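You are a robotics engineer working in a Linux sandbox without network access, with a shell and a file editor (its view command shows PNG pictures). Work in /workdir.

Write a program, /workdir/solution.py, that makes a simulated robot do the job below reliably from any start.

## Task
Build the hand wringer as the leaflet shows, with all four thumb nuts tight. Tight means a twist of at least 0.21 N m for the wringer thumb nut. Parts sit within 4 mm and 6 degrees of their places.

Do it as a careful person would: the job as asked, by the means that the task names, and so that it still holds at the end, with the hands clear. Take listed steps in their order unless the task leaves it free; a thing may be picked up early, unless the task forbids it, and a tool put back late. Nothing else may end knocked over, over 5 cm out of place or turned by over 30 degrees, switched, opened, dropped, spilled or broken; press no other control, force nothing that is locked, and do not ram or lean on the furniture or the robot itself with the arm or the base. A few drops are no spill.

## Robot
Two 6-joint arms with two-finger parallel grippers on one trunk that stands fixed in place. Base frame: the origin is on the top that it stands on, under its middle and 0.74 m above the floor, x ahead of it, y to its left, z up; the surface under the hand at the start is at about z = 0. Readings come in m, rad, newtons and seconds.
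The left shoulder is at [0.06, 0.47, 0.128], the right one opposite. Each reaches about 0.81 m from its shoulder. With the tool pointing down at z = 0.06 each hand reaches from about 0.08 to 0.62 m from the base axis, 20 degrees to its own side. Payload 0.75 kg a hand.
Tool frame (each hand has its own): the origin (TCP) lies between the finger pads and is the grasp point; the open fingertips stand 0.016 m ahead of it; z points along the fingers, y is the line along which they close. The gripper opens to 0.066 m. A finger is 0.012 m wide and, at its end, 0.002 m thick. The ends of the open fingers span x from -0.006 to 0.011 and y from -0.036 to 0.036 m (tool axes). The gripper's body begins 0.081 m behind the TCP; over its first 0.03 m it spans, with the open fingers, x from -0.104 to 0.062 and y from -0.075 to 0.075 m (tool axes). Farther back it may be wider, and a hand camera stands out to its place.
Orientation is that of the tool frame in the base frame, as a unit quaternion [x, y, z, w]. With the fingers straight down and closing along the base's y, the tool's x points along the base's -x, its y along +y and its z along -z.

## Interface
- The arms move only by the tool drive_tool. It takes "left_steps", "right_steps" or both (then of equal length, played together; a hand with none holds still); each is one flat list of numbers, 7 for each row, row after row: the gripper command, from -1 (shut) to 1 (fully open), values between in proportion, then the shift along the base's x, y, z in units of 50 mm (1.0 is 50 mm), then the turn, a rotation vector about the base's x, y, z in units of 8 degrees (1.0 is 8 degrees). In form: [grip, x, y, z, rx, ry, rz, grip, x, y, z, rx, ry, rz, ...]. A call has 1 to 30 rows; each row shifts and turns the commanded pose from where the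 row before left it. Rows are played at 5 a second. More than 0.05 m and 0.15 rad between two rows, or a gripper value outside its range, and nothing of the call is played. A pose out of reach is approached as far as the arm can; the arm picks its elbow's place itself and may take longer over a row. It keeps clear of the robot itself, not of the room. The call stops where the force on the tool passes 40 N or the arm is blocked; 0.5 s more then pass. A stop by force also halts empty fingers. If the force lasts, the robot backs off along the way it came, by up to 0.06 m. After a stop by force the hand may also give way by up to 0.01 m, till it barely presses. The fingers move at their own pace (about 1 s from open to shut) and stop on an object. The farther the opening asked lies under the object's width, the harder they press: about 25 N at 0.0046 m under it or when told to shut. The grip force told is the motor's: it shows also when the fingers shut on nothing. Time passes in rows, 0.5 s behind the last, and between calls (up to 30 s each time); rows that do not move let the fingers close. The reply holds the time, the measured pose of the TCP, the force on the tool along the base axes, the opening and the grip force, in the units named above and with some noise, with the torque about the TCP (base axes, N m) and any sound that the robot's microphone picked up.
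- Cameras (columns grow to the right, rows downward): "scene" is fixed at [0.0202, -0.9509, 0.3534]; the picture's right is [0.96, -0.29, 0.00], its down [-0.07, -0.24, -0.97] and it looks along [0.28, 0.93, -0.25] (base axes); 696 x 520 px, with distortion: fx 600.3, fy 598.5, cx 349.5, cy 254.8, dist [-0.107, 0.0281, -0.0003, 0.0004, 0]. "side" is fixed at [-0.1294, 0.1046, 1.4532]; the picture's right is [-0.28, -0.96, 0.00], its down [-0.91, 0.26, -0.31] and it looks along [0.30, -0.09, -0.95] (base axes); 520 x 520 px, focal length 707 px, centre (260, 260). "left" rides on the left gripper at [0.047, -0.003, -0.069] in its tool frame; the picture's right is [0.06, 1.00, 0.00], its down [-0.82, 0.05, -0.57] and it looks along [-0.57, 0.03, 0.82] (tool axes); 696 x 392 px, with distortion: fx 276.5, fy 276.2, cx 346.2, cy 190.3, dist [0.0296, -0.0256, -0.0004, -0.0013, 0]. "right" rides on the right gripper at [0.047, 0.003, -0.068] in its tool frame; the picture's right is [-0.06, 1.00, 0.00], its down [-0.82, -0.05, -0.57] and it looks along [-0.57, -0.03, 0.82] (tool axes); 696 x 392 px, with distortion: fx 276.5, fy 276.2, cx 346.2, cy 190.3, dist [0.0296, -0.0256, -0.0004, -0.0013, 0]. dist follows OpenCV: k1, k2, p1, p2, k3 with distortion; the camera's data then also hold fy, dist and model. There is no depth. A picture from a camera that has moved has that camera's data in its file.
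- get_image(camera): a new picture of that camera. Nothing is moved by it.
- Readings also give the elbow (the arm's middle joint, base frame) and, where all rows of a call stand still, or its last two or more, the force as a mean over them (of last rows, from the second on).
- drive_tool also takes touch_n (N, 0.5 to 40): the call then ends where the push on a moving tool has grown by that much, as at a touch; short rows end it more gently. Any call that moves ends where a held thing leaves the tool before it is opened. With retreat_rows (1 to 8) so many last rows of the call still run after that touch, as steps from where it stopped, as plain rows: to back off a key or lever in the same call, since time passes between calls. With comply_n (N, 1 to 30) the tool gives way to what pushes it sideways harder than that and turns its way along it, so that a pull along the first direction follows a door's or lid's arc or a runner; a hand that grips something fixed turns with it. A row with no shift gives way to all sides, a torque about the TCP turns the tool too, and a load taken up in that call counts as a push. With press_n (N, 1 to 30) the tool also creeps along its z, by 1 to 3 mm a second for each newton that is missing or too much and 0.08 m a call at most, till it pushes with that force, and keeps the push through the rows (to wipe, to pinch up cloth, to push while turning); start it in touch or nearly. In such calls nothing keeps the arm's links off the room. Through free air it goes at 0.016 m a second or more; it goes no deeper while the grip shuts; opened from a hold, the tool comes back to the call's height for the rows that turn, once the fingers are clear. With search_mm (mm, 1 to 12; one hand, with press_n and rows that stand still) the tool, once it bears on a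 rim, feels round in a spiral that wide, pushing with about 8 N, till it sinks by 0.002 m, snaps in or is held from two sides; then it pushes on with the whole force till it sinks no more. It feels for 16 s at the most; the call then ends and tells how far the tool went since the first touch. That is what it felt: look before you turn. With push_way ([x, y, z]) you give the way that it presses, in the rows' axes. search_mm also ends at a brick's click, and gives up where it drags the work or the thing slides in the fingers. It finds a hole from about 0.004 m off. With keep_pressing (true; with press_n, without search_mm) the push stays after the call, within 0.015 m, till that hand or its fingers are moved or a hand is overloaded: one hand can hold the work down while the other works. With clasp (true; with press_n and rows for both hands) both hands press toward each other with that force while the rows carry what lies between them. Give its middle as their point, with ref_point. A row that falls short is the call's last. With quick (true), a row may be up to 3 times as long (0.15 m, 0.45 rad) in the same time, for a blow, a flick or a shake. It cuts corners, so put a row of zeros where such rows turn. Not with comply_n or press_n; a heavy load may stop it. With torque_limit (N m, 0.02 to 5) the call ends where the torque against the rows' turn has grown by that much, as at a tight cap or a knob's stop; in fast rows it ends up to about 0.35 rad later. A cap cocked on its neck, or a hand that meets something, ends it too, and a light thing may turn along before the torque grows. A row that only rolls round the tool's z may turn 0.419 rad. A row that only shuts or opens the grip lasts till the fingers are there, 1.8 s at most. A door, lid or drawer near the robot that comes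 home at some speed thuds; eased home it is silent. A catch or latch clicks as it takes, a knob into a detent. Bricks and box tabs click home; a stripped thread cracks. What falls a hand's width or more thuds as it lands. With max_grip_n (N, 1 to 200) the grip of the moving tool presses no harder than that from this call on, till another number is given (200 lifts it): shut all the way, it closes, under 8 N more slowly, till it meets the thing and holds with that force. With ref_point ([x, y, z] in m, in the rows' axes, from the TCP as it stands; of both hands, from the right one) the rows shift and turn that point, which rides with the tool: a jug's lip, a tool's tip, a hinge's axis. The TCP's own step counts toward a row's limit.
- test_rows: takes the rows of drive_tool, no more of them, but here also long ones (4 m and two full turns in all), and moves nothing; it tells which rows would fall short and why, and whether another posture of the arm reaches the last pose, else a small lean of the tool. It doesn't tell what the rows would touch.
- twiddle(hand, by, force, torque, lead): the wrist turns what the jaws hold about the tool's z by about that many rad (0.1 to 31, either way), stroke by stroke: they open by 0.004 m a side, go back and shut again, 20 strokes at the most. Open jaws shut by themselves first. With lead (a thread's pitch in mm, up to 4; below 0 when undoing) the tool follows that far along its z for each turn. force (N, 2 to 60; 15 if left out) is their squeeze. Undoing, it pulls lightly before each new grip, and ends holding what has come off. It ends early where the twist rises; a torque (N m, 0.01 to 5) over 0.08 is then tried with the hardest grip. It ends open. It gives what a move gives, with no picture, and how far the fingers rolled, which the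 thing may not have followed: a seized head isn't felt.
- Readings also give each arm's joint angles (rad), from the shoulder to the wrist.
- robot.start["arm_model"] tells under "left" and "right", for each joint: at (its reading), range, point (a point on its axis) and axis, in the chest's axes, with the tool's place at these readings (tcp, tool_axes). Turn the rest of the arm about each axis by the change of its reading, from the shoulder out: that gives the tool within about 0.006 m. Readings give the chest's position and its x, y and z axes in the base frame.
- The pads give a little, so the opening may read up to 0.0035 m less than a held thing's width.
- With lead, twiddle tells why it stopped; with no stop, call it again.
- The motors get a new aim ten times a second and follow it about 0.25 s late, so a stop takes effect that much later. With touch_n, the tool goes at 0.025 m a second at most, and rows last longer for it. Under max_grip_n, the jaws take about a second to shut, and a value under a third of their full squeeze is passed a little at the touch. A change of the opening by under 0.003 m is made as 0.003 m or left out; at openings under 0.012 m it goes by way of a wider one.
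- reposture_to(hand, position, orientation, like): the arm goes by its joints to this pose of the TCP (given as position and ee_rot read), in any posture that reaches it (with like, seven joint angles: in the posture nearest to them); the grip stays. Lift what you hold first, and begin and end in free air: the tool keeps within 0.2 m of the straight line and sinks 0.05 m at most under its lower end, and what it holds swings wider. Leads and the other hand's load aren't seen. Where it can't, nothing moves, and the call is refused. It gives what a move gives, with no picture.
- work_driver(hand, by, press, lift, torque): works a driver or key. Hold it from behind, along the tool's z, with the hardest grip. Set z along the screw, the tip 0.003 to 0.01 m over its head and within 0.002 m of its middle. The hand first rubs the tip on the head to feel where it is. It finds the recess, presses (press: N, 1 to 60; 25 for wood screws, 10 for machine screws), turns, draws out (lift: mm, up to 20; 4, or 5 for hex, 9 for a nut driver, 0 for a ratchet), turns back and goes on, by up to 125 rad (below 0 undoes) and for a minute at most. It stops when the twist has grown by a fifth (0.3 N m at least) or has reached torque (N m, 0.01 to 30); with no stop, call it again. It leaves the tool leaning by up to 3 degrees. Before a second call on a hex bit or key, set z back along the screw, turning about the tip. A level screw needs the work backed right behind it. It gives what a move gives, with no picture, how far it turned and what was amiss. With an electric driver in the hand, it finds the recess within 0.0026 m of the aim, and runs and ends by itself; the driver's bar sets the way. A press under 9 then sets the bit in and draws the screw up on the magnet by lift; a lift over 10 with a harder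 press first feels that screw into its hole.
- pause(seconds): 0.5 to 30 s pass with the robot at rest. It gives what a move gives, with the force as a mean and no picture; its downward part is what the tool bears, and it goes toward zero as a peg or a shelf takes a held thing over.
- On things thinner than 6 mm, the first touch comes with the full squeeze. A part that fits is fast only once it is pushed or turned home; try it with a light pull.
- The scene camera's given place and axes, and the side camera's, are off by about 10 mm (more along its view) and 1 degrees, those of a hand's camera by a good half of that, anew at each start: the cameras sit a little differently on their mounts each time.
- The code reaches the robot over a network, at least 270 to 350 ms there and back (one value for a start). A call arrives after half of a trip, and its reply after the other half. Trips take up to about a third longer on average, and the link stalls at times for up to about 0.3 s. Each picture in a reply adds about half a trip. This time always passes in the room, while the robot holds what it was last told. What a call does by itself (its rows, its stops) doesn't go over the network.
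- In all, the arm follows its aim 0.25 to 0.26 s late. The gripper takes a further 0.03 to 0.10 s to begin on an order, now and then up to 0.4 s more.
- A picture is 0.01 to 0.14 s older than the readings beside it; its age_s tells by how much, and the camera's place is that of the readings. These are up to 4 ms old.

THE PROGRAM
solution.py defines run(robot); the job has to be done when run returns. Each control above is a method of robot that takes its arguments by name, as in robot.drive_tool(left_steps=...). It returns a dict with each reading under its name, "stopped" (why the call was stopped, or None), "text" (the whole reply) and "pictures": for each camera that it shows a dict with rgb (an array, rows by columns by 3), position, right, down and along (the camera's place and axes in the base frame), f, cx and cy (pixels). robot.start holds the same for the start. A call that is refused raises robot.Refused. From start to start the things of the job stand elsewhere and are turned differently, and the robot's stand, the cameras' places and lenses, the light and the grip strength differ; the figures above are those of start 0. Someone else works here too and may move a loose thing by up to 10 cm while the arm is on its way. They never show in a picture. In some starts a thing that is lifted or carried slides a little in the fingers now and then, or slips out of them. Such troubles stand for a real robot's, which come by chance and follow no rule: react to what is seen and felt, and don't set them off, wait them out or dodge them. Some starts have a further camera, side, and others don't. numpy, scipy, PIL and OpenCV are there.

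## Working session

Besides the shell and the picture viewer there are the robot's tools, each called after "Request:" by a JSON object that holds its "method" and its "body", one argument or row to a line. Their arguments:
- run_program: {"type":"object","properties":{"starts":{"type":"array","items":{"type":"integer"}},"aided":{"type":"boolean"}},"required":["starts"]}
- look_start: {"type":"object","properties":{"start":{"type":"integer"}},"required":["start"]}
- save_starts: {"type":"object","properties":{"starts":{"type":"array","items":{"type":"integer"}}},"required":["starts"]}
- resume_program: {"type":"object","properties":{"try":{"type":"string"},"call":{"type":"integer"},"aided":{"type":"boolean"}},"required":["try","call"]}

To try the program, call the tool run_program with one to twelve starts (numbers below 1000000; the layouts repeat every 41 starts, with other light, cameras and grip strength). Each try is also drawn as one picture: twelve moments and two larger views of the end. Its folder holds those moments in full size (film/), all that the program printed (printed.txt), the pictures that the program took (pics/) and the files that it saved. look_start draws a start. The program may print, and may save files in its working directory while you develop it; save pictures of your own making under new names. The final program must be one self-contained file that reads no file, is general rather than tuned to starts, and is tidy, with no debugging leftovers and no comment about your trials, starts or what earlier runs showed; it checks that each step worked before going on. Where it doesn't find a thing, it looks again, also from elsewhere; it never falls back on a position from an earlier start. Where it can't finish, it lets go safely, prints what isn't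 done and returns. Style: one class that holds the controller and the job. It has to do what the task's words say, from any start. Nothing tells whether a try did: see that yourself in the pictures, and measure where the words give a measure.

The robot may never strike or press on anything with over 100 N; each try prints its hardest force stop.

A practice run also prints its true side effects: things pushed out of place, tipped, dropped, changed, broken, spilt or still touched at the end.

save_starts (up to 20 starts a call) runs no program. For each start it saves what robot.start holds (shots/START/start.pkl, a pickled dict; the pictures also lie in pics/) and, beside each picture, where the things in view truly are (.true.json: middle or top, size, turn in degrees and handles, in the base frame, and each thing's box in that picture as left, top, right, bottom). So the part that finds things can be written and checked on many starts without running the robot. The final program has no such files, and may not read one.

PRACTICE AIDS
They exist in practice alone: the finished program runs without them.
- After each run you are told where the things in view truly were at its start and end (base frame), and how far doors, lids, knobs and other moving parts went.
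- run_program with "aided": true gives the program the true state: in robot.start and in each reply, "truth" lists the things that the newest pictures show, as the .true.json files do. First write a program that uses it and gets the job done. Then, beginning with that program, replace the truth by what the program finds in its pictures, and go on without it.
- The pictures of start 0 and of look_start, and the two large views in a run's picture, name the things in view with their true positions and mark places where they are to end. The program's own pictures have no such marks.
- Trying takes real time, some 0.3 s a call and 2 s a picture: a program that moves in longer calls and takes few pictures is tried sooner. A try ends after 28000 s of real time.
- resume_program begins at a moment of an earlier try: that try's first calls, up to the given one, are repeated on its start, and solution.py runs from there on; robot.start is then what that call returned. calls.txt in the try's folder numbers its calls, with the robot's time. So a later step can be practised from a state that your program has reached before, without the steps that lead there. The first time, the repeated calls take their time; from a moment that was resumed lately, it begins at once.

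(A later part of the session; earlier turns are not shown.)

```bash
cd /workdir && cat dev.py; cat /tmp/sol_asm.py; cat /tmp/sol_dev2.py; cat show.sh; cat lg.py
```

```text
"""dev helpers used from a throw-away solution.py"""
import vis
from vis import *
import time,os,copy,traceback
NAME={k.name:k for k in LEAFLET_ORDER}; NAME['wringer yoke']=YOKE; NAME['wringer thumb nut']=NUT
def log(*a): print(*a,file=open('log.txt','a'))
def mm(v): return (np.asarray(v)*1e3).round(1)
def st6(a,b):
    e=step_between(a,b); return '%s %s'%(mm(e[:3]),np.degrees(e[3:]).round(1))
def loadall(f):
    f=open(f,'rb'); M=[]
    while True:
        try: M.append(pickle.load(f))
        except EOFError: return M
def mark(view,label,name,pose): pickle.dump((view.n,label,name,pose),open('fits.pkl','ab'))
_fh=vis.fit_held
def _fit_held(view,kind,tool,held,*a):
    f=_fh(view,kind,tool,held,*a); d=st6(held,aligned(kind,inverse(tool)@f.pose,held)) if gap_between(held,inverse(tool)@f.pose)[0]>5e-5 else 'same'
    log('  grip v%d%s %.2f share %.2f'%(view.n,view.arm.hand[0],f.support,f.share),d,tru(view,kind,f.pose))
    mark(view,'held %.2f'%f.support,kind.name,view.pose0@inverse(view.pose)@f.pose); return f
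def tru(view,kind,P):
    T=[t for t in view.truth or [] if NAME.get(t['name']) is kind]
    if not T: return ''
    c=carry(P,(kind.shape.low+kind.shape.high)/2); t=min(T,key=lambda t:np.linalg.norm(np.array(t['centre'])-c)); return 'T%s t%d'%(mm(np.array(t['centre'])-c),t['tilt'])
vis.fit_held=_fit_held
class Dev(Wringer):
    n=0; calls=0; mats=None
    def read(self,reply):
        self.last=reply; return super().read(reply) if 'left_position' in reply else reply
    def follow(self,arm,path,trust=.5,**o):
        un=arm.is_unsure; self.was=arm.read; self.was_cmd=arm.command
        super().follow(arm,path,trust,**o)
        e=step_between(linkage(arm,path[-1]).tool,arm.read)
        log('     %s t=%.0f #%d n%d err'%(arm.hand[0],self.last['t'],self.calls,len(path)),mm(e[:3]),mm(arm.joints-path[-1]),np.array(self.last[arm.hand+'_force']),'w%.1f'%(arm.width*1e3),'U'*un)
    def drive(self,arm,rows,**o):
        r=super().drive(arm,rows,**o); self.calls+=1
        if r.get('t',0)>self.until: raise RuntimeError('time up')
        t=r.get('text',''); extra=[l for l in t.split('\n') if l.strip() and 'joints allow a turn' not in l and 'head pan' not in l and not l.startswith(('stops so far','t:','left_','right_','chest','stopped'))]
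        extra=[l for l in extra if 'stops so far' not in l]
        if r['stopped'] or extra: log('  !! #%d'%self.calls,r['stopped'],extra)
        if r['stopped'] and 'force on the tool' in r['stopped']:
            h=arm.hand; log('  FORCE',[f.name for f in traceback.extract_stack()[-8:-1]],len(rows),o,'F',r[h+'_force'],'T',r[h+'_torque'],'w',r[h+'_width'],'f',r[h+'_finger_force'],'q',r[h+'_joint angles'],'before',st6(self.was,arm.read),'cmd',st6(self.was,self.was_cmd))
            self.snap(arm)
        return r
    def set_opening(self,arm,opening,**o):
        super().set_opening(arm,opening,**o); log('     %s open %.1f -> w%.1f f%.1f'%(arm.hand[0],opening*1e3,arm.width*1e3,self.last[arm.hand+'_finger_force']))
    def snap(self,arm):
        r=self.robot.get_image(camera=arm.hand); self.truth=r.get('truth'); pic=r['pictures'][arm.hand]
        view=make_view(pic); view.arm,view.stated,view.reading,view.width=arm,view.pose,arm.read,arm.width; self.located(view)
        self.n+=1; self.calls+=1; view.n=self.n; log('     view',self.n,'crept',mm(true_tool(arm,view.joints)[:3,3]-self.tool(arm)[:3,3])); arm.joints=view.joints; self.view=view; view.pose0=view.pose; view.truth=self.truth
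        pic=dict(pic); pic['rgb']=cv2.imencode('.jpg',pic['rgb'],[1,97,cv2.IMWRITE_JPEG_SAMPLING_FACTOR,cv2.IMWRITE_JPEG_SAMPLING_FACTOR_444])[1]
        pickle.dump(dict(pic=pic,hand=arm.hand,joints=view.joints,width=arm.width,pose=view.pose,tool=true_tool(arm,view.joints),truth=self.truth,station=self.station,mat=arm.mat,n=self.n,
              parts=[(p.kind.name,p.pose,p.is_fitted) for p in self.parts],held=arm.held and (arm.held.part.kind.name,arm.held.pose)),open('view%03d.pkl'%self.n,'wb'))
        return view
    def examine(self,view,part,reach):
        b=part.pose; ok=super().examine(view,part,reach)
        if reach or not ok or gap_between(b,part.pose)[0]>.004:
            f=rated(view,part.kind,fit_pose(view,part.shape,part.pose,firmness(.01,.01),covers_of(view,self.things(part),part.pose,radius_of(part.shape)),2))
            log('  examine v%d'%view.n,part.kind.name,ok,'%.2f'%f.rating,st6(b,part.pose)); mark(view,'exam %.2f %s'%(f.rating,ok),part.kind.name,part.pose)
        return ok
    def confirm(self,view,part):
        b=part.pose; ok=super().confirm(view,part)
        f=fit_pose(view,part.shape,part.pose,firmness(.01,.01),covers_of(view,self.things(part),part.pose,radius_of(part.shape)),2)
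        log('  confirm v%d'%view.n,part.kind.name,ok,'%.2f'%f.support,st6(b,part.pose)); mark(view,'conf %.2f %s'%(f.support,ok),part.kind.name,part.pose); return ok
    def collect(self,views,kind):
        n=len(self.parts); super().collect(views,kind)
        for p in self.parts[n:]: log(' found',p.kind.name,mm(p.pose[:3,3]),'up',p.pose[2,:3].round(2))
    def choose(self,parts,goals):
        t=time.process_time(); p=super().choose(parts,goals)
        if p.cost<np.inf: T=p.part.pose@p.grasp; log(' plan',p.part.kind.name,p.arm.hand,'cost %.2f'%p.cost,mm(p.part.pose[:3,3]),'up',p.part.pose[2,:3].round(2),'lean %.0f'%angle_between(T[:3,2],-Z),'w%.0f'%(p.width*1e3),'cpu %.1f'%(time.process_time()-t))
        return p
    def is_in_place(self,arm,part):
        ok=super().is_in_place(arm,part); v=self.view
        f=fit_pose(v,part.shape,part.pose,firmness((2,2,1.5),1),[Record(shape=STATION,pose=self.base)]+[e for e in self.fitted() if e is not part],5)
        log('  inplace v%d'%v.n,ok,'%.2f share %.2f'%(f.support,f.share),st6(part.pose,f.pose),tru(v,part.kind,part.pose)); mark(v,'inplace %.2f'%f.support,part.kind.name,v.pose0@inverse(v.pose)@f.pose)
        if not ok: log('NOTE notinplace')
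        return ok
    def calibrate_hands(self): super().calibrate_hands(); log(' bias',*[mm(a.bias) for a in self.arms]); self.save('cal')
    def locate_base(self):
        b=self.base; super().locate_base(); log('NOTE base',st6(b,self.base).replace(' ',''))
    def make_room_for(self,part): log('NOTE makeroom',part.kind.name); super().make_room_for(part)
    def places_aside(self,part): log('NOTE aside',part.kind.name.split()[0]); return super().places_aside(part)
    def take_aim(self,arm,hover):
        s=super().take_aim(arm,hover); T=self.tool_for(arm,hover)
        log('  aim v%d'%self.n,st6(hover,s@inverse(self.base)@hover),'lean %.0f'%angle_between(T[:3,2],-Z),'off',mm(self.tool(arm)[:3,3]-T[:3,3])); mark(self.view,'aim','station',s); return s
    def entry(self,f,arm,target,h,*a):
        log('  entry',st6(shifted(target,h*Z),self.tool(arm)@arm.held.pose))
        ok=f(arm,target,*a); log('  lowered',ok,st6(target,self.tool(arm)@arm.held.pose)); return ok
    provoke=False; provoked=()
    def slip_on(self,arm,target,height):
        k=sum(p.kind is BUFFER for p in self.fitted())
        if self.provoke and arm.held.part.kind is BUFFER and k not in self.provoked:
            over=shifted(target,height*Z)
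            if not all(self.goes_along(arm,shifted(over,-d*MM*Z),s*MM) for d,s in ((16,7),(23,8))): return False
            self.provoked+=(k,); log('NOTE early')
            self.bring(arm,shifted(over,3*MM*yawed(100*k+self.calls*37)@X-25*MM*Z),TOUCH_PACE,trust=0)
            self.bring(arm,shifted(over,3*MM*yawed(100*k+(self.calls-1)*37)@X-29*MM*Z),TOUCH_PACE,trust=0)
            return True
        return self.entry(super().slip_on,arm,target,height,height)
    def offset_in(self,view,part,highest=0):
        o=super().offset_in(view,part,highest)
        if highest: log('NOTE hangs',None if o is None else '%.0f'%(o[2]*1e3)); log('  HANG v%d'%view.n,None if o is None else mm(o),tru(view,part.kind,part.pose))
        return o
    def take_back(self,*a): super().take_back(*a); log('NOTE takenback')
    def has_slid_in(self,kind,place):
        ok=super().has_slid_in(kind,place); log('NOTE slidin',ok); log('  SLID v%d'%self.n,ok,tru(self.view,kind,self.base@place)); return ok
    def tip_in(self,arm,target,reach): return self.entry(super().tip_in,arm,target,arm.held.part.kind.way_in[-1][2],reach)
    def feel_about(self,arm,pose):
        b=st6(pose,self.tool(arm)@arm.held.pose); super().feel_about(arm,pose); log('  FEEL',b,'->',st6(pose,self.tool(arm)@arm.held.pose))
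    def put_down(self,arm,target,way):
        log('  relay to',mm(target[:3,3]),'up',target[2,:3].round(2),'lean %.0f'%angle_between(self.tool_for(arm,target)[:3,2],-Z)); super().put_down(arm,target,way)
    def enter(self,arm,over):
        self.pecks=self.calls; ok=super().enter(arm,over); log('  entered',bool(ok),st6(shifted(over,-(ok or 16*MM)*Z),self.tool(arm)@arm.held.pose),'calls',self.calls-self.pecks); return ok
    def wind(self,arm,stroke,torque,slowness=1):
        r=super().wind(arm,stroke,torque,slowness); a=(heading(linkage(arm,stroke[0]).tool[:3,1])-heading(arm.read[:3,1])+20)%360-20
        log('  WIND n%d lim %.2f'%(len(stroke),torque),r,'ang %.0f f%.0f'%(a,self.last[arm.hand+'_finger_force']),self.last[arm.hand+'_torque']); return r
    def nut_truth(self,tag,nut):
        log('NOTE',tag); T=[t for t in self.truth or [] if NAME.get(t['name']) in (NUT,YOKE)]
        log('  NT',tag,'t %.0f'%self.last['t'],mm(nut.pose[:3,3]),[(tuple(mm(t['centre']).round().astype(int).tolist()),t.get('yaw')) for t in T])
    def spin_down(self,nut): self.setbacks=0; self.save('spin'); super().spin_down(nut); self.nut_truth('spun',nut)
    def tighten(self,nut): self.setbacks=0; super().tighten(nut); self.nut_truth('tight' if nut.is_tight else 'snug',nut)
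    setbacks=0; limit=7; until=9999
    def note(self,e):
        log(' SETBACK',e); self.setbacks+=1
        if not isinstance(e,Setback): log(traceback.format_exc())
        if self.setbacks>=self.limit: raise RuntimeError('too many setbacks')
    def save(self,tag):
        d=dict(calls=self.calls,n=self.n,station=self.station,base=self.base,last_seen=self.last_seen,
               parts=[{**vars(p),'kind':p.kind.name,'shape':None} for p in self.parts],
               arms=[{**vars(a),'held':a.held and ([p is a.held.part for p in self.parts].index(True),a.held.pose,a.held.taken_at)} for a in self.arms])
        pickle.dump(d,open('state_%s.pkl'%tag,'wb')); log('STATE',tag,'call',self.calls,'t %.0f'%self.last.get('t',0),'cpu %.0f'%time.process_time())
    def install(self,kind,place):
        self.save('%s%d'%(kind.name.split()[0],sum(p.kind is kind and p.is_fitted for p in self.parts))); self.setbacks=0; super().install(kind,place)
def load_state(f,robot=None):
    d=pickle.load(open(f,'rb')); w=Dev.__new__(Dev); w.robot=robot; w.station=d['station']; w.base=d.get('base',w.station); w.last_seen=d['last_seen']; w.n=d['n']; w.calls=d['calls']; w.may_have_shifted=False; w.is_just_located=False; w.shunned=[]; w.misses=Counter(); w.last={}
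    w.parts=[Record(**{**p,'kind':NAME[p['kind']],'shape':NAME[p['kind']].shape,'leeway':p.get('leeway',0),'is_tight':False}) for p in d['parts']]
    w.arms=[Record(**a) for a in d['arms']]
    for a in w.arms:
        a.bias=getattr(a,'bias',np.zeros(3))
        if a.held: p=w.parts[a.held[0]]; a.held=Record(part=p,shape=p.shape,pose=a.held[1],taken_at=a.held[2])
    return w
def loadview(f):
    d=pickle.load(open(f,'rb'))
    if d['pic']['rgb'].ndim<3: d['pic']['rgb']=cv2.imdecode(d['pic']['rgb'],1)
    v=make_view(d['pic']); v.pose=d['pose']; mask_fingers(v,d['tool'],d['width']); v.__dict__.update({k:d[k] for k in d if k not in('pic',)}); v.file=f
    v.arm=Record(hand=v.hand,mat=d.get('mat')); return v
def world_at(run,n,state=None):
    """a Dev as it stood at view n"""
    run=run if 'start' in run else run.replace('_','_start')
    v=loadview(f'/workdir/runs/{run}/view{n:03d}.pkl'); w=load_state(f'/workdir/runs/{run}/state_cal.pkl')
    w.parts=[Record(kind=NAME[k],shape=NAME[k].shape,pose=P,is_fitted=f,leeway=0,is_tight=False) for k,P,f in v.parts]
    A=w.arms[v.hand=='right']; A.joints=v.joints; A.width=v.width; v.arm=A; v.stated=linkage(A,v.joints).tool@A.stated; w.located(v)
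    if v.held:
        k=NAME[v.held[0]]; p=min(w.loose(k),key=lambda p:np.linalg.norm(p.pose[:3,3]-v.tool[:3,3])); A.held=Record(part=p,shape=p.shape,pose=v.held[1])
    return w,A,v
def start_no(robot):
    """layout, and whether it is the very start that was saved"""
    import glob
    def key(s): return np.array(sorted(tuple(t['centre']) for t in s['truth'] if 'roller' in t['name'] or 'yoke' in t['name']))
    for d in glob.glob('/workdir/shots/*/start.pkl'):
        s=pickle.load(open(d,'rb'))
        if np.allclose(s['pictures']['scene']['position'],robot.start['pictures']['scene']['position'],atol=1e-5): return int(d.split('/')[-2])
    return -1
import sys; sys.path.insert(0,'/workdir')
from dev import *
def run(robot):
    try:
        w=Dev(robot); w.until=3600; w.limit=9
        w.tighten_nuts=lambda: w.save('nuts')
        w.build(); w.save('end')
    except Exception: log(traceback.format_exc())
import sys; sys.path.insert(0,'/workdir')
from dev import *
def run(robot):
    try:
        w=Dev(robot); w.until=3900; w.limit=10; w.provoke=True
        w.build(); w.save('end')
    except Exception: log(traceback.format_exc())
#!/bin/bash
# show.sh 021_31 from to [all]
d=runs/${1/_/_start}
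awk "/STATE $2/{f=1} /STATE $3 /{f=0} f" $d/log.txt | grep -vE "${4:-^     |examine}" | sed 's/share [0-9.]* //; s/  */ /g' | cut -c1-${W:-120}
# lg.py run [pattern]: terse log
import sys,re,glob
for r in sys.argv[1:]:
  for d in sorted(glob.glob('/workdir/runs/'+(r.replace('_','_start') if '_' in r else r+'_*')),key=lambda d:int(d.split('start')[1])):
    L=open(d+'/log.txt').read().split('\n'); out=[]
    for l in L:
        if l.startswith('STATE'): w=l.split(); out.append('|'+w[1]+'@'+w[5])
        elif 'SETBACK' in l: out.append('['+re.sub(r'stopped in row.*?: ','',l[9:].replace('the ',''))[:52]+']')
        elif 'lowered False' in l: out.append('x')
        elif 'FEEL' in l: out.append('f')
        elif 'relay to' in l: out.append('r')
        elif '!!' in l and 'None [\'stops so far' not in l:
            t='T' if 'torque grew' in l else 'OOR' if 'OOR' in l or 'out of reach' in l else '{'+re.sub(r'stopped in row \d+ ','',l[5:])[:60]+'}'
            if out[-1:]!=[t]: out.append(t)
        elif re.match(r'\w*\.?\w*(Error|Setback|Refused)',l): out.append('<<'+l[:120]+'>>')
        elif l.startswith('NOTE'): out.append('('+l[5:]+')')
    print(d.split('/')[-1],' '.join(out)[:1500])
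```

```bash
cd /workdir && W=150 ./show.sh 033_1072 rubber0 rubber2 | head -110
```

```text
STATE rubber0 call 275 t 680 cpu 76
 plan rubber buffer right cost 3.15 [ 335.8 -360. 18.9] up [ 0.01 -0.03 1. ] lean 44 w18 cpu 1.6
 grip v77r 0.84 [-0.1 -0.8 -2.1] [-0. -1.5 -0. ] T[ 0.7 -2.2 -1. ] t2
 grip v78r 0.84 [ 0. 0. -0.1] [ 0.1 -0.2 0.1] T[-3.3 -2.1 0.3] t0
 aim v78 [ 2. -0.2 -0.2] [-0.1 0. -0. ] lean 47 off [0.8 2.1 0.2]
 entry [-0.4 0.3 0.1] [-0.1 -0.2 0.1]
 grip v79r 0.85 [ 0.1 -0. -0.1] [0. 0.2 0. ] T[-3.4 -1.1 -0.3] t1
 grip v80r 0.83 [ 0. 0. -0.1] [-0.1 -0.9 -0.1] T[-3.1 -1.1 0.4] t0
 grip v81r 0.83 same T[-2.9 -1.2 0.5] t1
 grip v82r 0.63 [-0. -0. -0.1] [ 0.1 -0.9 0.1] T[-3.3 -1.8 0.4] t0
 grip v83r 0.62 [ 0. 0.1 -0.2] [-0.3 -0.3 -0.4] T[-3.7 -1.7 -0.1] t1
 grip v84r 0.68 [-5.4 0.1 9.8] [ 0.2 -21.8 0.3] T[-5.8 -4.4 10. ] t2
 grip v85r 0.74 [ 5.8 -0.1 -9.4] [-0.1 22.9 -0.1] T[-3.3 -1.1 -1.2] t2
 entered False [-1.7 3.8 10.5] [ 1. -0.8 0.1] calls 31
 lowered False [-1.7 3.8 50.1] [ 1. -0.8 0.1]
 grip v86r 0.74 [-0. -0. -0.2] [-0.2 -2.6 -0.2] T[-3.2 -1.3 -1. ] t3
 aim v86 [ 1.3 -0.1 -0.9] [ 0. -0.1 0. ] lean 50 off [ 8.8 14.6 0. ]
 entry [ 0.8 -1.1 -1.5] [-0.3 0.3 0.2]
 grip v87r 0.62 [ 0.5 0. -0.9] [ -0.2 -12.1 -0.1] T[-4. -1.2 -0. ] t9
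 entered False [ 2.1 2.3 18.5] [-9.7 4.8 -0.3] calls 3
 lowered False [ 2.1 2.3 58.1] [-9.7 4.8 -0.3]
 grip v88r 0.62 same T[-3.9 -1.6 0.2] t3
 aim v88 [ 0.1 0. -0.3] [0.1 0.1 0.1] lean 62 off [15.3 26.6 0.1]
 SETBACK the rubber buffer has shifted too far in the fingers
 plan rubber buffer right cost 3.89 [ 337.1 -363.3 19.2] up [0.02 0. 1. ] lean 44 w18 cpu 1.5
 grip v91r 0.82 [ 0.4 -0.8 -1.3] [-0. 0.9 -0. ] T[ 1.1 -2.5 -1.3] t1
 grip v92r 0.81 [ 0. 0. -0.] [ 0.3 -0.3 0.3] T[-2.5 -1.7 -0.1] t1
 aim v92 [-0.6 -1.2 0.2] [-0. 0. -0.] lean 44 off [ 17. -23.3 2.6]
 entry [ 0.4 0.1 -1.1] [ 0. 0.4 -0.2]
 grip v93r 0.78 [ 0. 0. -0.1] [-0.1 0.2 -0.1] T[-2.8 -1.9 0.4] t1
 grip v94r 0.85 [ 0. -0. -0.] [-0. -0.1 -0. ] T[-3.4 -2.2 0.3] t0
 grip v95r 0.80 [-0. -0.1 0. ] [ 0.3 -0. 0.3] T[-2.7 -1.7 0.3] t1
 grip v96r 0.74 [ 1. 0.1 -1.2] [-0.2 2.1 -0.1] T[-3.6 -1.1 -1.5] t2
 entered False [-1.2 1.1 11. ] [ 0.6 -1. -0. ] calls 24
 lowered False [-1.2 1.1 50.6] [ 0.6 -1. -0. ]
 grip v97r 0.77 [ 0.1 -0.1 -0.2] [ 0.2 -0.4 0.1] T[-2.2 -1.3 -1.3] t0
 aim v97 [ 0.8 -0.2 -1.9] [-0. 0.3 -0.1] lean 42 off [ 13.7 -24.7 1.8]
 entry [ 0.8 0.6 -0.9] [-0.5 -0.1 -0. ]
 grip v98r 0.73 [0. 0. 0.] [-0.2 -0.2 -0.1] T[-3.3 -1.1 -1.9] t1
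 grip v99r 0.75 same T[-3.3 -1.7 -1.9] t0
 grip v100r 0.75 [-0. -0. -0.1] [-0. -0.6 -0. ] T[-2.8 -1.5 -1.3] t0
 grip v101r 0.70 [ 0. 0.1 -0. ] [-0.2 -0.4 -0.2] T[-3.2 -1.4 -1.7] t0
 grip v102r 0.67 [-0. 0.1 -0.1] [-0.2 -0.4 -0.2] T[-3.5 -1.5 -0.9] t1
 grip v103r 0.63 [ 0.1 0. -0.2] [-0.5 -0.7 -0.5] T[-3.1 -1.1 -2. ] t1
 entered True [2.2 0.4 9.4] [ 0.3 -0.8 0. ] calls 25
 lowered True [2.5 0.2 3.2] [ 0.5 -0.1 -0.2]
 inplace v104 True 0.56 [ 0.4 -0.4 0.1] [ 0.2 -0. -0. ] T[-1.6 -2. 0.2] t0
STATE rubber1 call 418 t 951 cpu 85
 plan rubber buffer right cost 2.14 [ 306. -283.4 19.5] up [ 0.04 -0.01 1. ] lean 43 w18 cpu 1.5
 grip v106r 0.85 [ 0.1 -0.8 -1.8] [0.2 0.9 0.2] T[ 0.5 -2.1 -0.6] t1
 grip v107r 0.86 same T[-3.8 -1.8 0. ] t0
 aim v107 [ 1.7 -0.7 -0.3] [-0.2 0.1 0. ] lean 44 off [ 5.2 16. 4.5]
 entry [ 0.4 -0.1 0.4] [-0.2 -0. 0.3]
 grip v108r 0.76 [ 1.7 0. -1.3] [0. 2.8 0. ] T[-3.3 -1.3 -2.6] t3
 grip v109r 0.73 [0.3 0.1 0.2] [-0.3 0.8 -0.3] T[-2.9 -2. -2.6] t0
 grip v110r 0.69 [ 1.8 -0.2 -1.9] [0.4 4.1 0.3] T[-2.8 -1.9 -2. ] t5
 !! #453 stopped in row 7 (right hand): the held thing left the tool; the commanded pose is now the measured one []
 SETBACK the right arm was stopped: stopped in row 7 (right hand): the held thing left the tool; the commanded pose is now the measured one
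NOTE base [0.0.0.][0.0.0.]
 plan rubber buffer right cost 2.30 [ 307.6 -285.3 18.9] up [0. 0. 1.] lean 45 w18 cpu 1.6
 grip v114r 0.87 [ 0.2 -0.8 -1.5] [0.1 0.7 0.1] T[ 0.4 -2.5 -1.6] t1
 grip v115r 0.82 same T[-4. -2.2 0.4] t0
 aim v115 [-0.1 -0.4 0.3] [-0. 0.1 0. ] lean 45 off [12.4 9.5 1.2]
 entry [ 0.5 -0.1 -0. ] [ 0.1 -0.2 0. ]
 grip v116r 0.79 [-0. -0.1 0.1] [ 0.3 -0.2 0.3] T[-4. -2.4 0.9] t1
 grip v117r 0.76 [-0.1 0. 0.1] [-0. -0.3 -0.1] T[-4. -1.9 0.7] t1
 grip v118r 0.78 [-0.1 -0. 0. ] [-0. -0. -0.] T[-3.8 -2.4 1. ] t1
 grip v119r 0.72 [-0.1 0. -0. ] [-0.2 -1.6 -0.2] T[-4.6 -2.8 0.9] t1
 entered False [-1.9 1.3 8.2] [ 0.6 -0.2 0. ] calls 25
 lowered False [-1.9 1.3 47.8] [ 0.6 -0.2 0. ]
 grip v120r 0.76 [ 0. -0. -0.1] [0. 0. 0.] T[-4.6 -2.5 0.8] t0
 aim v120 [ 0.3 -0.8 0.3] [-0.1 0.1 0.1] lean 47 off [12. 7.7 -2.2]
 entry [ 0.3 -0.4 -0.1] [-0.3 -0.1 -0.2]
 grip v121r 0.74 same T[-4.6 -2.5 1.5] t1
 grip v122r 0.72 [-0. 0. -0.] [-0.1 -0.3 -0.1] T[-4.1 -2. 1.8] t1
 grip v123r 0.73 [-0.1 -0.1 0.1] [ 0.3 -0.3 0.3] T[-4.1 -2.2 1.4] t1
 grip v124r 0.71 [-0. 0. 0.] [ 0.1 -0.4 0.1] T[-4.7 -1.9 1.3] t1
 entered False [-2.2 2.6 7.8] [ 0.5 -0.4 0.3] calls 29
 lowered False [-2.2 2.6 47.4] [ 0.5 -0.4 0.3]
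 grip v125r 0.77 [ 0.1 0.1 -0.2] [-0.2 0.6 -0.3] T[-4.3 -2.2 2. ] t1
 aim v125 [ 0.2 -0.7 0.5] [-0. 0.1 0. ] lean 48 off [12.7 8.5 -1.5]
 entry [-0.4 -0.8 -1.6] [ 0. -0. 0.1]
 grip v126r 0.69 [-0. -0.1 0. ] [ 0.2 -0.8 0.2] T[-4. -2.5 1.4] t1
 grip v127r 0.79 [ 0.5 0.1 -1.1] [-0.4 0.3 -0.5] T[-4.3 -2.3 0.5] t1
 grip v128r 0.73 same T[-4.3 -2.4 1. ] t1
 grip v129r 0.79 [ 2.7 0. -3.7] [0. 1.3 0. ] T[-4. -1.5 -1.1] t2
 grip v130r 0.79 [-0.1 0. 0.1] [-0.3 -0.1 -0.3] T[-3.6 -1.4 -0.9] t2
 entered False [ 0.9 0.4 18. ] [ 1.1 -2.1 0.3] calls 24
 lowered False [ 0.9 0.4 57.6] [ 1.1 -2.1 0.3]
 SETBACK the rubber buffer does not go into its place
NOTE base [0.0.0.][0.0.0.]
 plan rubber buffer right cost 2.91 [ 307.8 -287.6 18.7] up [0.05 0. 1. ] lean 42 w18 cpu 1.3
 grip v134r 0.82 [-0.3 -0.8 -0.4] [0. 0.6 0. ] T[ 0.4 -2.2 -0.3] t0
 grip v135r 0.84 [ 0.1 0. -0.2] [0.1 0.1 0.1] T[-2.9 -2.5 1. ] t1
 aim v135 [ 1.5 -0.6 -1.9] [-0.2 -0.2 0.1] lean 44 off [ 2.3 15.7 -0.3]
 entry [-1.9 1.5 -0.7] [ 0.2 -0.1 0.4]
 grip v136r 0.84 [ 0.1 0. -0.2] [-0. -1.2 -0. ] T[-3.9 -2.5 0.9] t0
 grip v137r 0.67 [ 0.9 0.1 -2. ] [-0.3 -8. -0.3] T[-3. -2.1 -0.6] t7
 grip v138r 0.69 [ 0.7 -0. -1.2] [0. 1.9 0. ] T[-2.9 -1.6 -2.6] t2
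 grip v139r 0.59 [-0. -0. -0.1] [-0.2 0.3 -0.2] T[-2.6 -1.7 -1.7] t1
 entered True [1.3 0.7 0.2] [ 0.1 -0.4 -0. ] calls 12
 lowered True [0.1 0.3 3.8] [ 0.1 -0.3 0. ]
 inplace v140 True 0.57 [0.9 0.5 0.2] [ 0.2 -0.1 0. ] T[-1.5 -1.7 0.2] t0
```

```bash
cd /workdir && cat src/k_find.py
```

```text
# ---------------------------------------------------------------- finding things in pictures

SURE, DOUBTFUL = 0.64, 0.5


def tints_of(rgb):
    """Redness, yellowness and lightness, as logarithms."""
    red, green, blue = np.moveaxis(np.log(rgb + 6), -1, 0)
    return np.stack([red - green, green - blue, green], -1)


def mat_tints(views, station):
    """The mat's tints in some views; its hue is taken where it is neither overexposed nor hidden by the green base."""
    grid = carry(station, [(x, y, 0) for x in np.arange(-0.22, 0.09, 0.01) for y in np.arange(-0.4, 0.4, 0.01)])
    seen = [(view, project(view, grid)) for view in views]
    colours = np.concatenate([sample(view.rgb, pixels[falls_on(view.usable, pixels)]) for view, pixels in seen])
    red, yellow, light = tints_of(colours).T
    is_plain = (red > -0.15) & (colours.max(1) <= max(240, np.percentile(colours[red > -0.15].max(1), 10)))
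    return np.array([np.percentile(red[is_plain], 35), np.percentile(yellow[is_plain], 65), np.median(light)])


def likeness_of(view, colour):
    """How much each pixel looks like one of the parts' colours, judged against the mat as this camera shows it."""
    if not hasattr(view, 'colours'):
        red, yellow, light = np.moveaxis(tints_of(view.rgb) - view.arm.mat.astype(np.float32), -1, 0)
        scarlet, brass = ramp(red - 0.3 * yellow, 0.3, 0.5), ramp(yellow - red, 0.16, 0.34)
        shade = cv2.blur(np.dstack([light * view.usable, view.usable]), (int(view.focal[0] * 0.4),) * 2)
        bright = ramp(light - shade[..., 0] / (shade[..., 1] + 1e-3), 0.03, 0.25)
        brown = ramp(red - 0.6 * yellow, 0.05, 0.11) * (1 - scarlet)
        glaring = ramp(view.rgb[..., 0], 222, 238) * ramp(red, -0.04, 0)
        view.colours = {'red': scarlet, 'brown': brown, 'green': ramp(-red, 0.15, 0.3),
                        'brass': np.maximum(brass, ramp(view.rgb[..., 1], 238, 250)) * ramp(red, -0.3, -0.15),
                        'tan': np.maximum(ramp(red, 0.04, 0.11), glaring) * (1 - scarlet) * (1 - brass) * (1 - 0.8 * brown),
                        'cream': bright * ramp(-red, -0.09, -0.04) * ramp(red, -0.2, -0.13),
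                        'white': ramp(-yellow, 0.02, 0.08) * ramp(light, -0.9, -0.3)}
        view.colours['cream and red'] = np.maximum(view.colours['cream'], scarlet)
    return view.colours[colour] * view.usable


def search_station(view, pose, reach):
    likeness = likeness_of(view, 'green')
    for slide, yaws in ((reach, (-10, -5, 0, 5, 10)), (0.02, (-2, 0, 2))):
        pose, score = max((match_shape(view, STATION, frame(pose[:3, 3], yawed(yaw) @ pose[:3, :3]), likeness, slide)
                           for yaw in yaws), key=lambda each: each[1])
    return pose, score


def fit_station(view, pose, covers=()):
    """The best of several fits, since the base's many parallel edges can catch a single one."""
    belief, scatter = firmness(20, 4), np.random.default_rng(0).normal(0, [4 * MM] * 3 + [0.02] * 3, (6, 6))
    best = max((fit_pose(view, STATION, pose, belief, covers, reach) for reach in (5, 16)), key=lambda fit: fit.support)
    for step in scatter:
        best = max(best, fit_pose(view, STATION, nudged(best.pose, step), belief, covers, 8), key=lambda fit: fit.support)
    return best


def fit_standing(view, shape, pose, covers):
    """The fit of a shape that has slid about on the mat, from many starts round a pose and round the best match of colour."""
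    slides = np.arange(-6, 7) * 4 * MM
    steps = [np.r_[x, y, 0, 0, 0, np.radians(yaw)] for x, y, yaw in product(slides, slides, np.arange(-9, 10, 1.5))]
    starts = [start for rough in (pose, search_station(view, pose, 0.1)[0])
              for start in likeliest(view, shape, np.array([nudged(rough, step) for step in steps]), rough, covers, 3)]
    return max((fit_pose(view, shape, start, firmness((6, 6, 1.5), (0.25, 0.25, 2)), covers, 8) for start in starts),
               key=lambda fit: fit.support)


def grounded(station, shape, pose):
    """The pose raised or lowered till the shape rests on the table, the mat (not on its very edge) or the rollers' cradles."""
    x, y, z = carry(inverse(station) @ pose, probes_of(shape)).T
    floor = np.where(np.min([x - MAT.low[0], MAT.high[0] - x, MAT.high[1] - abs(y)], axis=0) > 3.5 * MM, 0, -MAT_TOP)
    floor[(abs(abs(x + 0.14) - 0.04) < 0.015) & (abs(abs(y - 0.29) - 0.096) < 0.003)] = CRADLE_SEAT
    return shifted(pose, Z * (floor - z).max())


def covers_of(view, things, pose, radius):
    """Those things that may hide something of this size at this pose."""
    def spread(centre, size):
        return np.degrees(np.arcsin(min(1, size / np.linalg.norm(centre - eye))))

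    eye, found = view.pose[:3, 3], []
    for each in things:
        centre, size = carry(each.pose, (each.shape.low + each.shape.high) / 2), radius_of(each.shape)
        if angle_between(centre - eye, pose[:3, 3] - eye) < spread(centre, size) + spread(pose[:3, 3], radius):
            found.append(each)
    return found


def is_overturned(view, kind, pose):
    """Whether a near view shows the rim of a nut's hub on the face that is taken for the plain one."""
    eye = carry(inverse(pose), view.pose[:3, 3])
    return (kind is NUT and np.linalg.norm(eye) < 0.17 and angle_between(eye, Z) < 55
            and fit_pose(view, HUB_RIM, pose, firmness((1, 1, 2), 1), reach=3.5).support > 0.48)


def rated(view, kind, fit):
    """The fit with a rating of how well edges and colour bear it out."""
    def likeness_within(shape, colour):
        inner = (silhouette(view, shape, fit.pose) > 0) & view.usable
        outer = (cv2.dilate(inner.view(np.uint8), np.ones((7, 7))) > inner) & view.usable
        return [likeness_of(view, colour)[area].sum() / max(area.sum(), 20) for area in (inner, outer)]

    within, around = likeness_within(kind.shape, kind.colour)
    marked = min(within, likeness_within(*kind.mark)[0]) if kind.mark else within
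    fit.rating = (fit.support + 0.15 * (within - around)) * min(1, 2.5 * marked) * min(1, 0.45 + fit.share)
    return fit


def fit_mounted(view, kind, poses, covers):
    """The best fit of a part on the wringer near one of some poses; None if edges and colour do not bear it out."""
    fit = max((rated(view, kind, fit_pose(view, kind.shape, pose, firmness((2, 2, 1.5), 1), covers, 5)) for pose in poses),
              key=lambda each: each.rating)
    is_seen = fit.share > 0.08 and fit.support > (0.33 if kind.is_large else 0.46)
    return fit if is_seen and fit.rating > (0.2 if kind is PAN else 0.38) else None


def fit_lying(view, kind, station, pose, covers, reach=6):
    """Fits a part that rests on the ground; it counts as level unless a slight slant fits clearly better."""
    for width in (reach, 3.5):
        fit = fit_pose(view, kind.shape, pose, firmness((15, 15, 1.5), (12, 12, 20)), covers, width,
                       grounded(station, kind.shape, pose))
        pose = fit.pose
    ups = kind.rest_ups @ pose[:3, :3].T
    up = ups[ups[:, 2].argmax()]
    if angle_between(up, Z) < 10:
        pose = grounded(station, kind.shape, frame(pose[:3, 3], swing(up, Z) @ pose[:3, :3]))
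        level = fit_pose(view, kind.shape, pose, firmness((15, 15, 1), (0.15, 0.15, 20)), covers, 5)
        fit = level if level.support > fit.support - 0.06 else fit
    return rated(view, kind, fit)


def search_part(view, kind, station, spot, reach, things):
    """The best fit of a kind of part within reach of a spot, however it lies.

    Beside the mat, where the wood has the colour of some parts, the edges alone get a second go."""
    def matches(picture, poses, slide, trust):
        likeness = trust * likeness_of(picture, kind.colour)
        found = [match_shape(picture, kind.shape, grounded(station, kind.shape, pose), likeness, slide) for pose in poses]
        return [pose for pose, _ in sorted(found, key=lambda each: -each[1])]

    radius, rough, fits = radius_of(kind.shape), view, []
    while radius * rough.focal[0] > 45 * np.linalg.norm(spot - view.pose[:3, 3]):
        rough = halved(rough)
    covers, place = covers_of(view, things, frame(spot), radius + reach), carry(inverse(station), spot)
    is_well_on_mat = np.all((place > MAT.low + radius)[:2] & (place < MAT.high - radius)[:2])
    for trust in (1, 0):
        for pose in matches(rough, frame(spot, kind.attitudes), reach, trust)[:4]:
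            pose = matches(view, [frame(pose[:3, 3], yawed(yaw) @ pose[:3, :3]) for yaw in (-5, 0, 5)], 0.008, trust)[0]
            fits.append(fit_lying(view, kind, station, pose, covers))
        best = max(fits, key=lambda fit: fit.rating)
        if best.rating > SURE or is_well_on_mat:
            break
    return best


def rating_in_all(views, kind, station, pose, things):
    """The mean rating of a pose over the views that show the most of it, from nearest by."""
    def shown(view):
        return visible_edges(view, kind.shape, pose).share ** 2 / np.linalg.norm(view.pose[:3, 3] - pose[:3, 3])

    views = sorted(views, key=shown)[-3:]
    fits = [fit_lying(view, kind, station, pose, covers_of(view, things, pose, radius_of(kind.shape)), 4) for view in views]
    weights = [(shown(view) * fit.share) ** 2 + 1e-9 for view, fit in zip(views, fits)]
    return np.average([fit.rating for fit in fits], weights=weights)


def hunting_ground(view, kind, station, things, near):
    """Where a view shows the table, free of known things, and how much each spot there hints at a kind of part."""
    small = halved(view)
    ground = point_at_height(small, np.dstack(np.indices(small.usable.shape)[::-1]), 0.02)
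    x, y, _ = np.moveaxis(carry(inverse(station), ground), -1, 0)
    distance = np.linalg.norm(ground - view.pose[:3, 3], axis=-1)
    free = small.usable & (x > -0.36) & (x < 0.25) & (abs(y) < 0.58) & (distance < 0.42)
    for each in things:
        free &= cv2.dilate(silhouette(small, each.shape, each.pose), np.ones((5, 5))) == 0
    field = cv2.pyrDown(edge_field(view)) * free[..., None]
    layers = np.dstack([field, np.linalg.norm(field, axis=-1), likeness_of(small, kind.colour) * free])
    size = int(min(radius_of(kind.shape), 0.07) * small.focal[0] / view.pose[2, 3]) | 1
    layers = cv2.blur(cv2.blur(layers, (size, size)), (size, size))
    varied = np.maximum(layers[..., 2] - 0.85 * np.linalg.norm(layers[..., :2], axis=-1), 0)
    favour = 1 - distance + (0 if near is None else 2 * np.exp(-np.sum((ground - near)[..., :2] ** 2, axis=-1) / 0.05 ** 2))
    favour *= 1 + (x > MAT.low[0] + 0.02) * (x < MAT.high[0] - 0.02) * (abs(y) < MAT.high[1] - 0.02)
    return Record(view=view, ground=ground, hints=layers[..., 3] * np.sqrt(varied) * favour * free)


def hunt(views, kind, station, things, count, near=None):
    """Fits of up to so many parts of a kind that the views show besides the known things."""
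    grounds, fits = [hunting_ground(view, kind, station, things, near) for view in views], []
    radius = radius_of(kind.shape)
    for attempt in range(2 * count + len(views) + 2):
        best = max(grounds, key=lambda each: each.hints.max())
        if best.hints.max() < 0.04 or sum(fit.rating > SURE for fit in fits) >= count:
            break
        spot = best.ground.reshape(-1, 3)[best.hints.argmax()]
        if attempt < 2 and near is not None and np.linalg.norm(spot - near) < radius:
            fit = search_part(best.view, kind, station, near, 0.02, things)
        else:
            fit = search_part(best.view, kind, station, spot, 0.7 * radius + 0.005, things)
        for each in grounds:
            each.hints[np.linalg.norm(each.ground - spot, axis=-1) < 0.7 * min(radius, 0.06)] *= 0 if each is best else 0.6
        if fit.rating > DOUBTFUL:
            fit.rating = rating_in_all(views, kind, station, fit.pose, things)
        if fit.rating > DOUBTFUL:
            rivals = [each for each in fits if overlap(kind.shape, fit.pose, each.pose)]
            if all(fit.rating > each.rating for each in rivals):
                fits = [each for each in fits if all(each is not rival for rival in rivals)] + [fit]
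            for each in grounds if fit.rating > SURE else [best]:
                each.hints *= cv2.dilate(silhouette(halved(each.view), kind.shape, fit.pose), np.ones((5, 5))) == 0
    return sorted(fits, key=lambda fit: -fit.rating)[:count]


def overlap(shape, pose, other):
    return np.mean(distance_to(shape, carry(inverse(other) @ pose, probes_of(shape))) < 1 * MM) > 0.1


def aligned(kind, pose, reference):
    """Of the poses that look the same, the one nearest to a reference."""
    variants = pose @ kind.symmetries
    pose = variants[np.einsum('nij,ij->n', variants[:, :3, :3], reference[:3, :3]).argmax()]
    if kind.spin is None:
        return pose
    return frame(pose[:3, 3], swing(reference[:3, :3] @ kind.spin, pose[:3, :3] @ kind.spin) @ reference[:3, :3])


def flattening(view, point, share):
    """A view that shows what lies at a point flattened by a share between the fingers, which close across the picture."""
    scale = 1 - share * np.array([1, -0.15])
    centre = view.centre + (1 - scale) * (project(view, point) - view.centre)
    return Record(**{**vars(view), 'focal': view.focal * scale, 'centre': centre})


def fit_held(view, kind, tool, held, covers):
    """Fits a part in the fingers. The farther it would have slid or swung on the pads, the better it has to fit."""
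    radius, pads, believed = radius_of(kind.shape), carry(tool, PAD), tool @ held
    view = flattening(view, believed[:3, 3], kind.squash)
    swings = np.linspace(-0.45, 0.45, 2 * int(max(0.45 * radius / (2 * MM), 4)) + 1)
    steps = np.arange(-5, 6) * 2 * MM
    slides = np.array(list(product([0] if kind.ledge else steps, [0], steps))) @ tool[:3, :3].T
    swung = np.array([frame(pads, turn(tool[:3, 1] * angle)) @ shifted(believed, -pads) for angle in swings])
    starts = likeliest(view, kind.shape, shifted(swung[:, None], slides).reshape(-1, 4, 4), believed, covers, 3)
    near, wide = (firmness((0.1 if kind.ledge else slide, 0.7, slide),
                           np.array([1.5, swung, 1.5]) * min(1, 0.04 / radius), tool[:3, :3])
                  for slide, swung in ((0.5, 1.5), (2.5, 6)))
    fits = [fit_pose(view, kind.shape, believed, near, covers, 5)]
    fits += [fit_pose(view, kind.shape, start, wide, covers, 8) for start in (believed, *starts)]

    def merit(fit):
        slid, swung = gap_between(believed, fit.pose)
        return fit.support - 0.05 * (fit is not fits[0]) - 6 * slid - 0.002 * swung

    return max(fits, key=merit)
```

```bash
cd /workdir && W=150 ./show.sh 033_1072 rubber0 rubber1 'view|crept|examine' | sed -n 10,62p
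```

```text
 r t=712 #285 n41 err [0.5 1.7 0.1] [ 1.7 7.7 -13. -4.5 2.4 1. ] [-3.7 -6.4 -2. ] w15.8 
 grip v78r 0.84 [ 0. 0. -0.1] [ 0.1 -0.2 0.1] T[-3.3 -2.1 0.3] t0
 aim v78 [ 2. -0.2 -0.2] [-0.1 0. -0. ] lean 47 off [0.8 2.1 0.2]
 r t=714 #287 n3 err [-0.9 0.7 -1.1] [ 3.7 5.1 -8.2 -9.5 8.8 9.9] [ 6.9 10.1 0.1] w15.8 
 r t=716 #288 n5 err [ 1.2 -1.2 1.6] [-3.1 -4.9 5.7 3.5 -5.2 -0.1] [ 9.9 15.4 2.4] w15.8 
 r t=719 #289 n6 err [-0.3 0.2 0.1] [ 1.2 0.5 -1.3 -2.6 1.3 -2. ] [10.1 15.1 1.8] w15.8 
 entry [-0.4 0.3 0.1] [-0.1 -0.2 0.1]
 r t=721 #290 n6 err [-0.6 0.7 9.9] [ 2.1 -12.9 0.1 -3.8 -7.7 3.1] [ 9.7 13.3 4.1] w15.8 
 r t=722 #291 n2 err [-0. -0.7 -1.3] [-1.1 -1.3 5.2 2.5 -0.8 5.8] [-2.4 -6.1 -3.7] w15.8 
 grip v79r 0.85 [ 0.1 -0. -0.1] [0. 0.2 0. ] T[-3.4 -1.1 -0.3] t1
 r t=725 #293 n4 err [ 0.2 -0.1 1.5] [ 0.8 -0.7 -2.7 -5.3 1.5 2.3] [10.4 13.8 2.2] w15.8 
 r t=727 #294 n6 err [ 0.3 1.4 10. ] [ 1.1 -6.2 -12.9 -1.3 -0. 4.4] [ 9.1 13. 4.7] w15.8 
 r t=729 #295 n2 err [-0.4 0.2 -0.9] [-0.2 -1.6 6.3 4.3 -5.6 -3.2] [-4.1 -5.5 -2.7] w15.8 
 grip v80r 0.83 [ 0. 0. -0.1] [-0.1 -0.9 -0.1] T[-3.1 -1.1 0.4] t0
 r t=731 #297 n4 err [0. 1.5 0. ] [ 1. 8.2 -15.5 0.5 8.9 -0.4] [10.6 14.9 2.5] w15.8 
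 r t=733 #298 n4 err [-0.5 0.2 -0.5] [ 0.4 0.8 -0.7 1.4 1.4 -1.6] [ 9.9 13.6 2.4] w15.8 
 r t=735 #299 n4 err [ 0.5 -0.2 -1. ] [-1.1 -1. 6.2 2. -7.6 -4.9] [10.3 14.1 2.8] w15.8 
 r t=737 #300 n4 err [ 0.4 -0.7 0.1] [ 0.8 1.5 -5.3 -9.5 7.8 9.4] [ 9.1 12.9 1.6] w15.8 
 r t=739 #301 n6 err [-1.1 -0.1 9.7] [ 2.2 -16.2 5.8 -4.7 -8. 9.3] [ 8.6 11. 3.7] w15.8 
 r t=740 #302 n2 err [-1.3 -0.4 -0.8] [-0.8 -5.7 12.8 10.8 -7.1 -5.6] [-0.1 -0.1 -3.8] w15.8 
 grip v81r 0.83 same T[-2.9 -1.2 0.5] t1
 r t=743 #304 n5 err [ 0.5 -0.4 1. ] [ 0.1 -2.8 3.7 -5.1 -4.7 5.4] [10. 15. 2.4] w15.8 
 r t=745 #305 n4 err [0.9 0.3 0.3] [-1.5 1.8 -2.5 3.1 -2.4 -5.6] [10.2 15.1 2.5] w15.8 
 r t=747 #306 n4 err [ 0.1 -0.6 -0.1] [-2.9 1.3 -4. 10.3 7.5 -9. ] [11.2 14.1 2.1] w15.8 
 r t=749 #307 n4 err [-1. 0.3 -0.6] [ 2.2 -3.1 8.6 -3.7 -7.4 1.9] [ 9.6 14.7 2.5] w15.8 
 r t=751 #308 n6 err [-0.7 0.3 1.3] [ 2. -3.6 4.1 -4.4 -4.6 8.6] [4.1 5.2 2.5] w16.4 
 grip v82r 0.63 [-0. -0. -0.1] [ 0.1 -0.9 0.1] T[-3.3 -1.8 0.4] t0
 r t=753 #310 n3 err [-0.3 0.1 2. ] [ 3.1 0.8 -9.7 -15. 11.5 23.2] [ 9.3 16. 1.2] w16.4 
 grip v83r 0.62 [ 0. 0.1 -0.2] [-0.3 -0.3 -0.4] T[-3.7 -1.7 -0.1] t1
 r t=756 #312 n4 err [-1.6 0.4 2.1] [ 4. -6.3 6.6 -9.6 -5.8 16.8] [ 1.9 4.3 -0.6] w16.4 
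 grip v84r 0.68 [-5.4 0.1 9.8] [ 0.2 -21.8 0.3] T[-5.8 -4.4 10. ] t2
 r t=759 #314 n7 err [ 0.1 -0.9 3.2] [-0.2 -4.2 -2.3 -3.6 4.5 6.6] [-5.5 -8.7 -4.5] w16.4 
 grip v85r 0.74 [ 5.8 -0.1 -9.4] [-0.1 22.9 -0.1] T[-3.3 -1.1 -1.2] t2
 r t=761 #316 n5 err [-1.8 0.9 -0.6] [ 3.5 0.9 -1. -3.1 2.8 4. ] [ 9.3 15.1 3.5] w16.4 
 r t=763 #317 n4 err [ 1. -0.9 1. ] [-2. -1.8 0.7 0.4 -0.5 -2.4] [ 9.7 15.2 2.9] w16.4 
 r t=765 #318 n4 err [-0.3 1. -1.2] [ 2.9 4.8 -5.6 -8.4 2.2 10.4] [ 9. 13.1 1.7] w16.4 
 r t=767 #319 n4 err [-1.9 0.2 -0.6] [ 0.8 -6. 13.6 8.6 -9.5 -8.1] [ 8. 11.2 0.5] w16.4 
 r t=769 #320 n6 err [-0.4 2.3 10.3] [ 2.7 -6.6 -11.9 -1.3 -3.6 -0. ] [0.5 0.9 7.5] w16.4 
 entered False [-1.7 3.8 10.5] [ 1. -0.8 0.1] calls 31
 lowered False [-1.7 3.8 50.1] [ 1. -0.8 0.1]
 r t=771 #321 n3 err [ 0.3 0.2 -2.7] [ 0.2 5.9 -4.7 -2.1 5. 3.3] [ -8.3 -12. -4.3] w16.4 
 r t=773 #322 n3 err [ 1.4 0.9 -0.5] [ -0.2 16.2 -30.7 -3.9 18.7 3.9] [-10.1 -14. -4.5] w16.4 
 grip v86r 0.74 [-0. -0. -0.2] [-0.2 -2.6 -0.2] T[-3.2 -1.3 -1. ] t3
 aim v86 [ 1.3 -0.1 -0.9] [ 0. -0.1 0. ] lean 50 off [ 8.8 14.6 0. ]
 r t=775 #324 n3 err [0.6 0.3 0.9] [-0.9 -0.3 0. 2.3 -4.4 -1.1] [ 9.5 15. 2.1] w16.4 
 r t=777 #325 n6 err [ 1.4 -0.9 -0.5] [-3.3 2.2 -3.7 4.2 4.6 -5.3] [1.8 0.7 2.8] w16.4 
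 r t=780 #326 n7 err [ 0.4 -0.7 1.5] [ -2.1 -6.6 10.9 6.8 -12.3 -5. ] [2.5 2. 3.2] w16.4 
 r t=782 #327 n7 err [-0.9 0.7 -0.1] [ 3. 0.9 -1.8 -7.4 1.3 7.1] [0.8 1.4 3.1] w16.4 
 r t=784 #328 n7 err [ 1. -1.2 -1.6] [ -4.1 3.5 -5. 9.2 10.3 -10.1] [-2.3 -3.6 1.2] w16.4 
 entry [ 0.8 -1.1 -1.5] [-0.3 0.3 0.2]
 r t=787 #329 n5 err [1.1 2.7 9. ] [ 2.3 -0.7 -18.2 -8. -2.2 5.5] [3.1 6. 7.1] w16.6 
 r t=788 #330 n2 err [ 1.1 -0.3 -2.6] [-0.4 4. -0.3 -6.9 -0.6 4.4] [ 0.3 -1.1 -2.7] w16.4 
 grip v87r 0.62 [ 0.5 0. -0.9] [ -0.2 -12.1 -0.1] T[-4. -1.2 -0. ] t9
```

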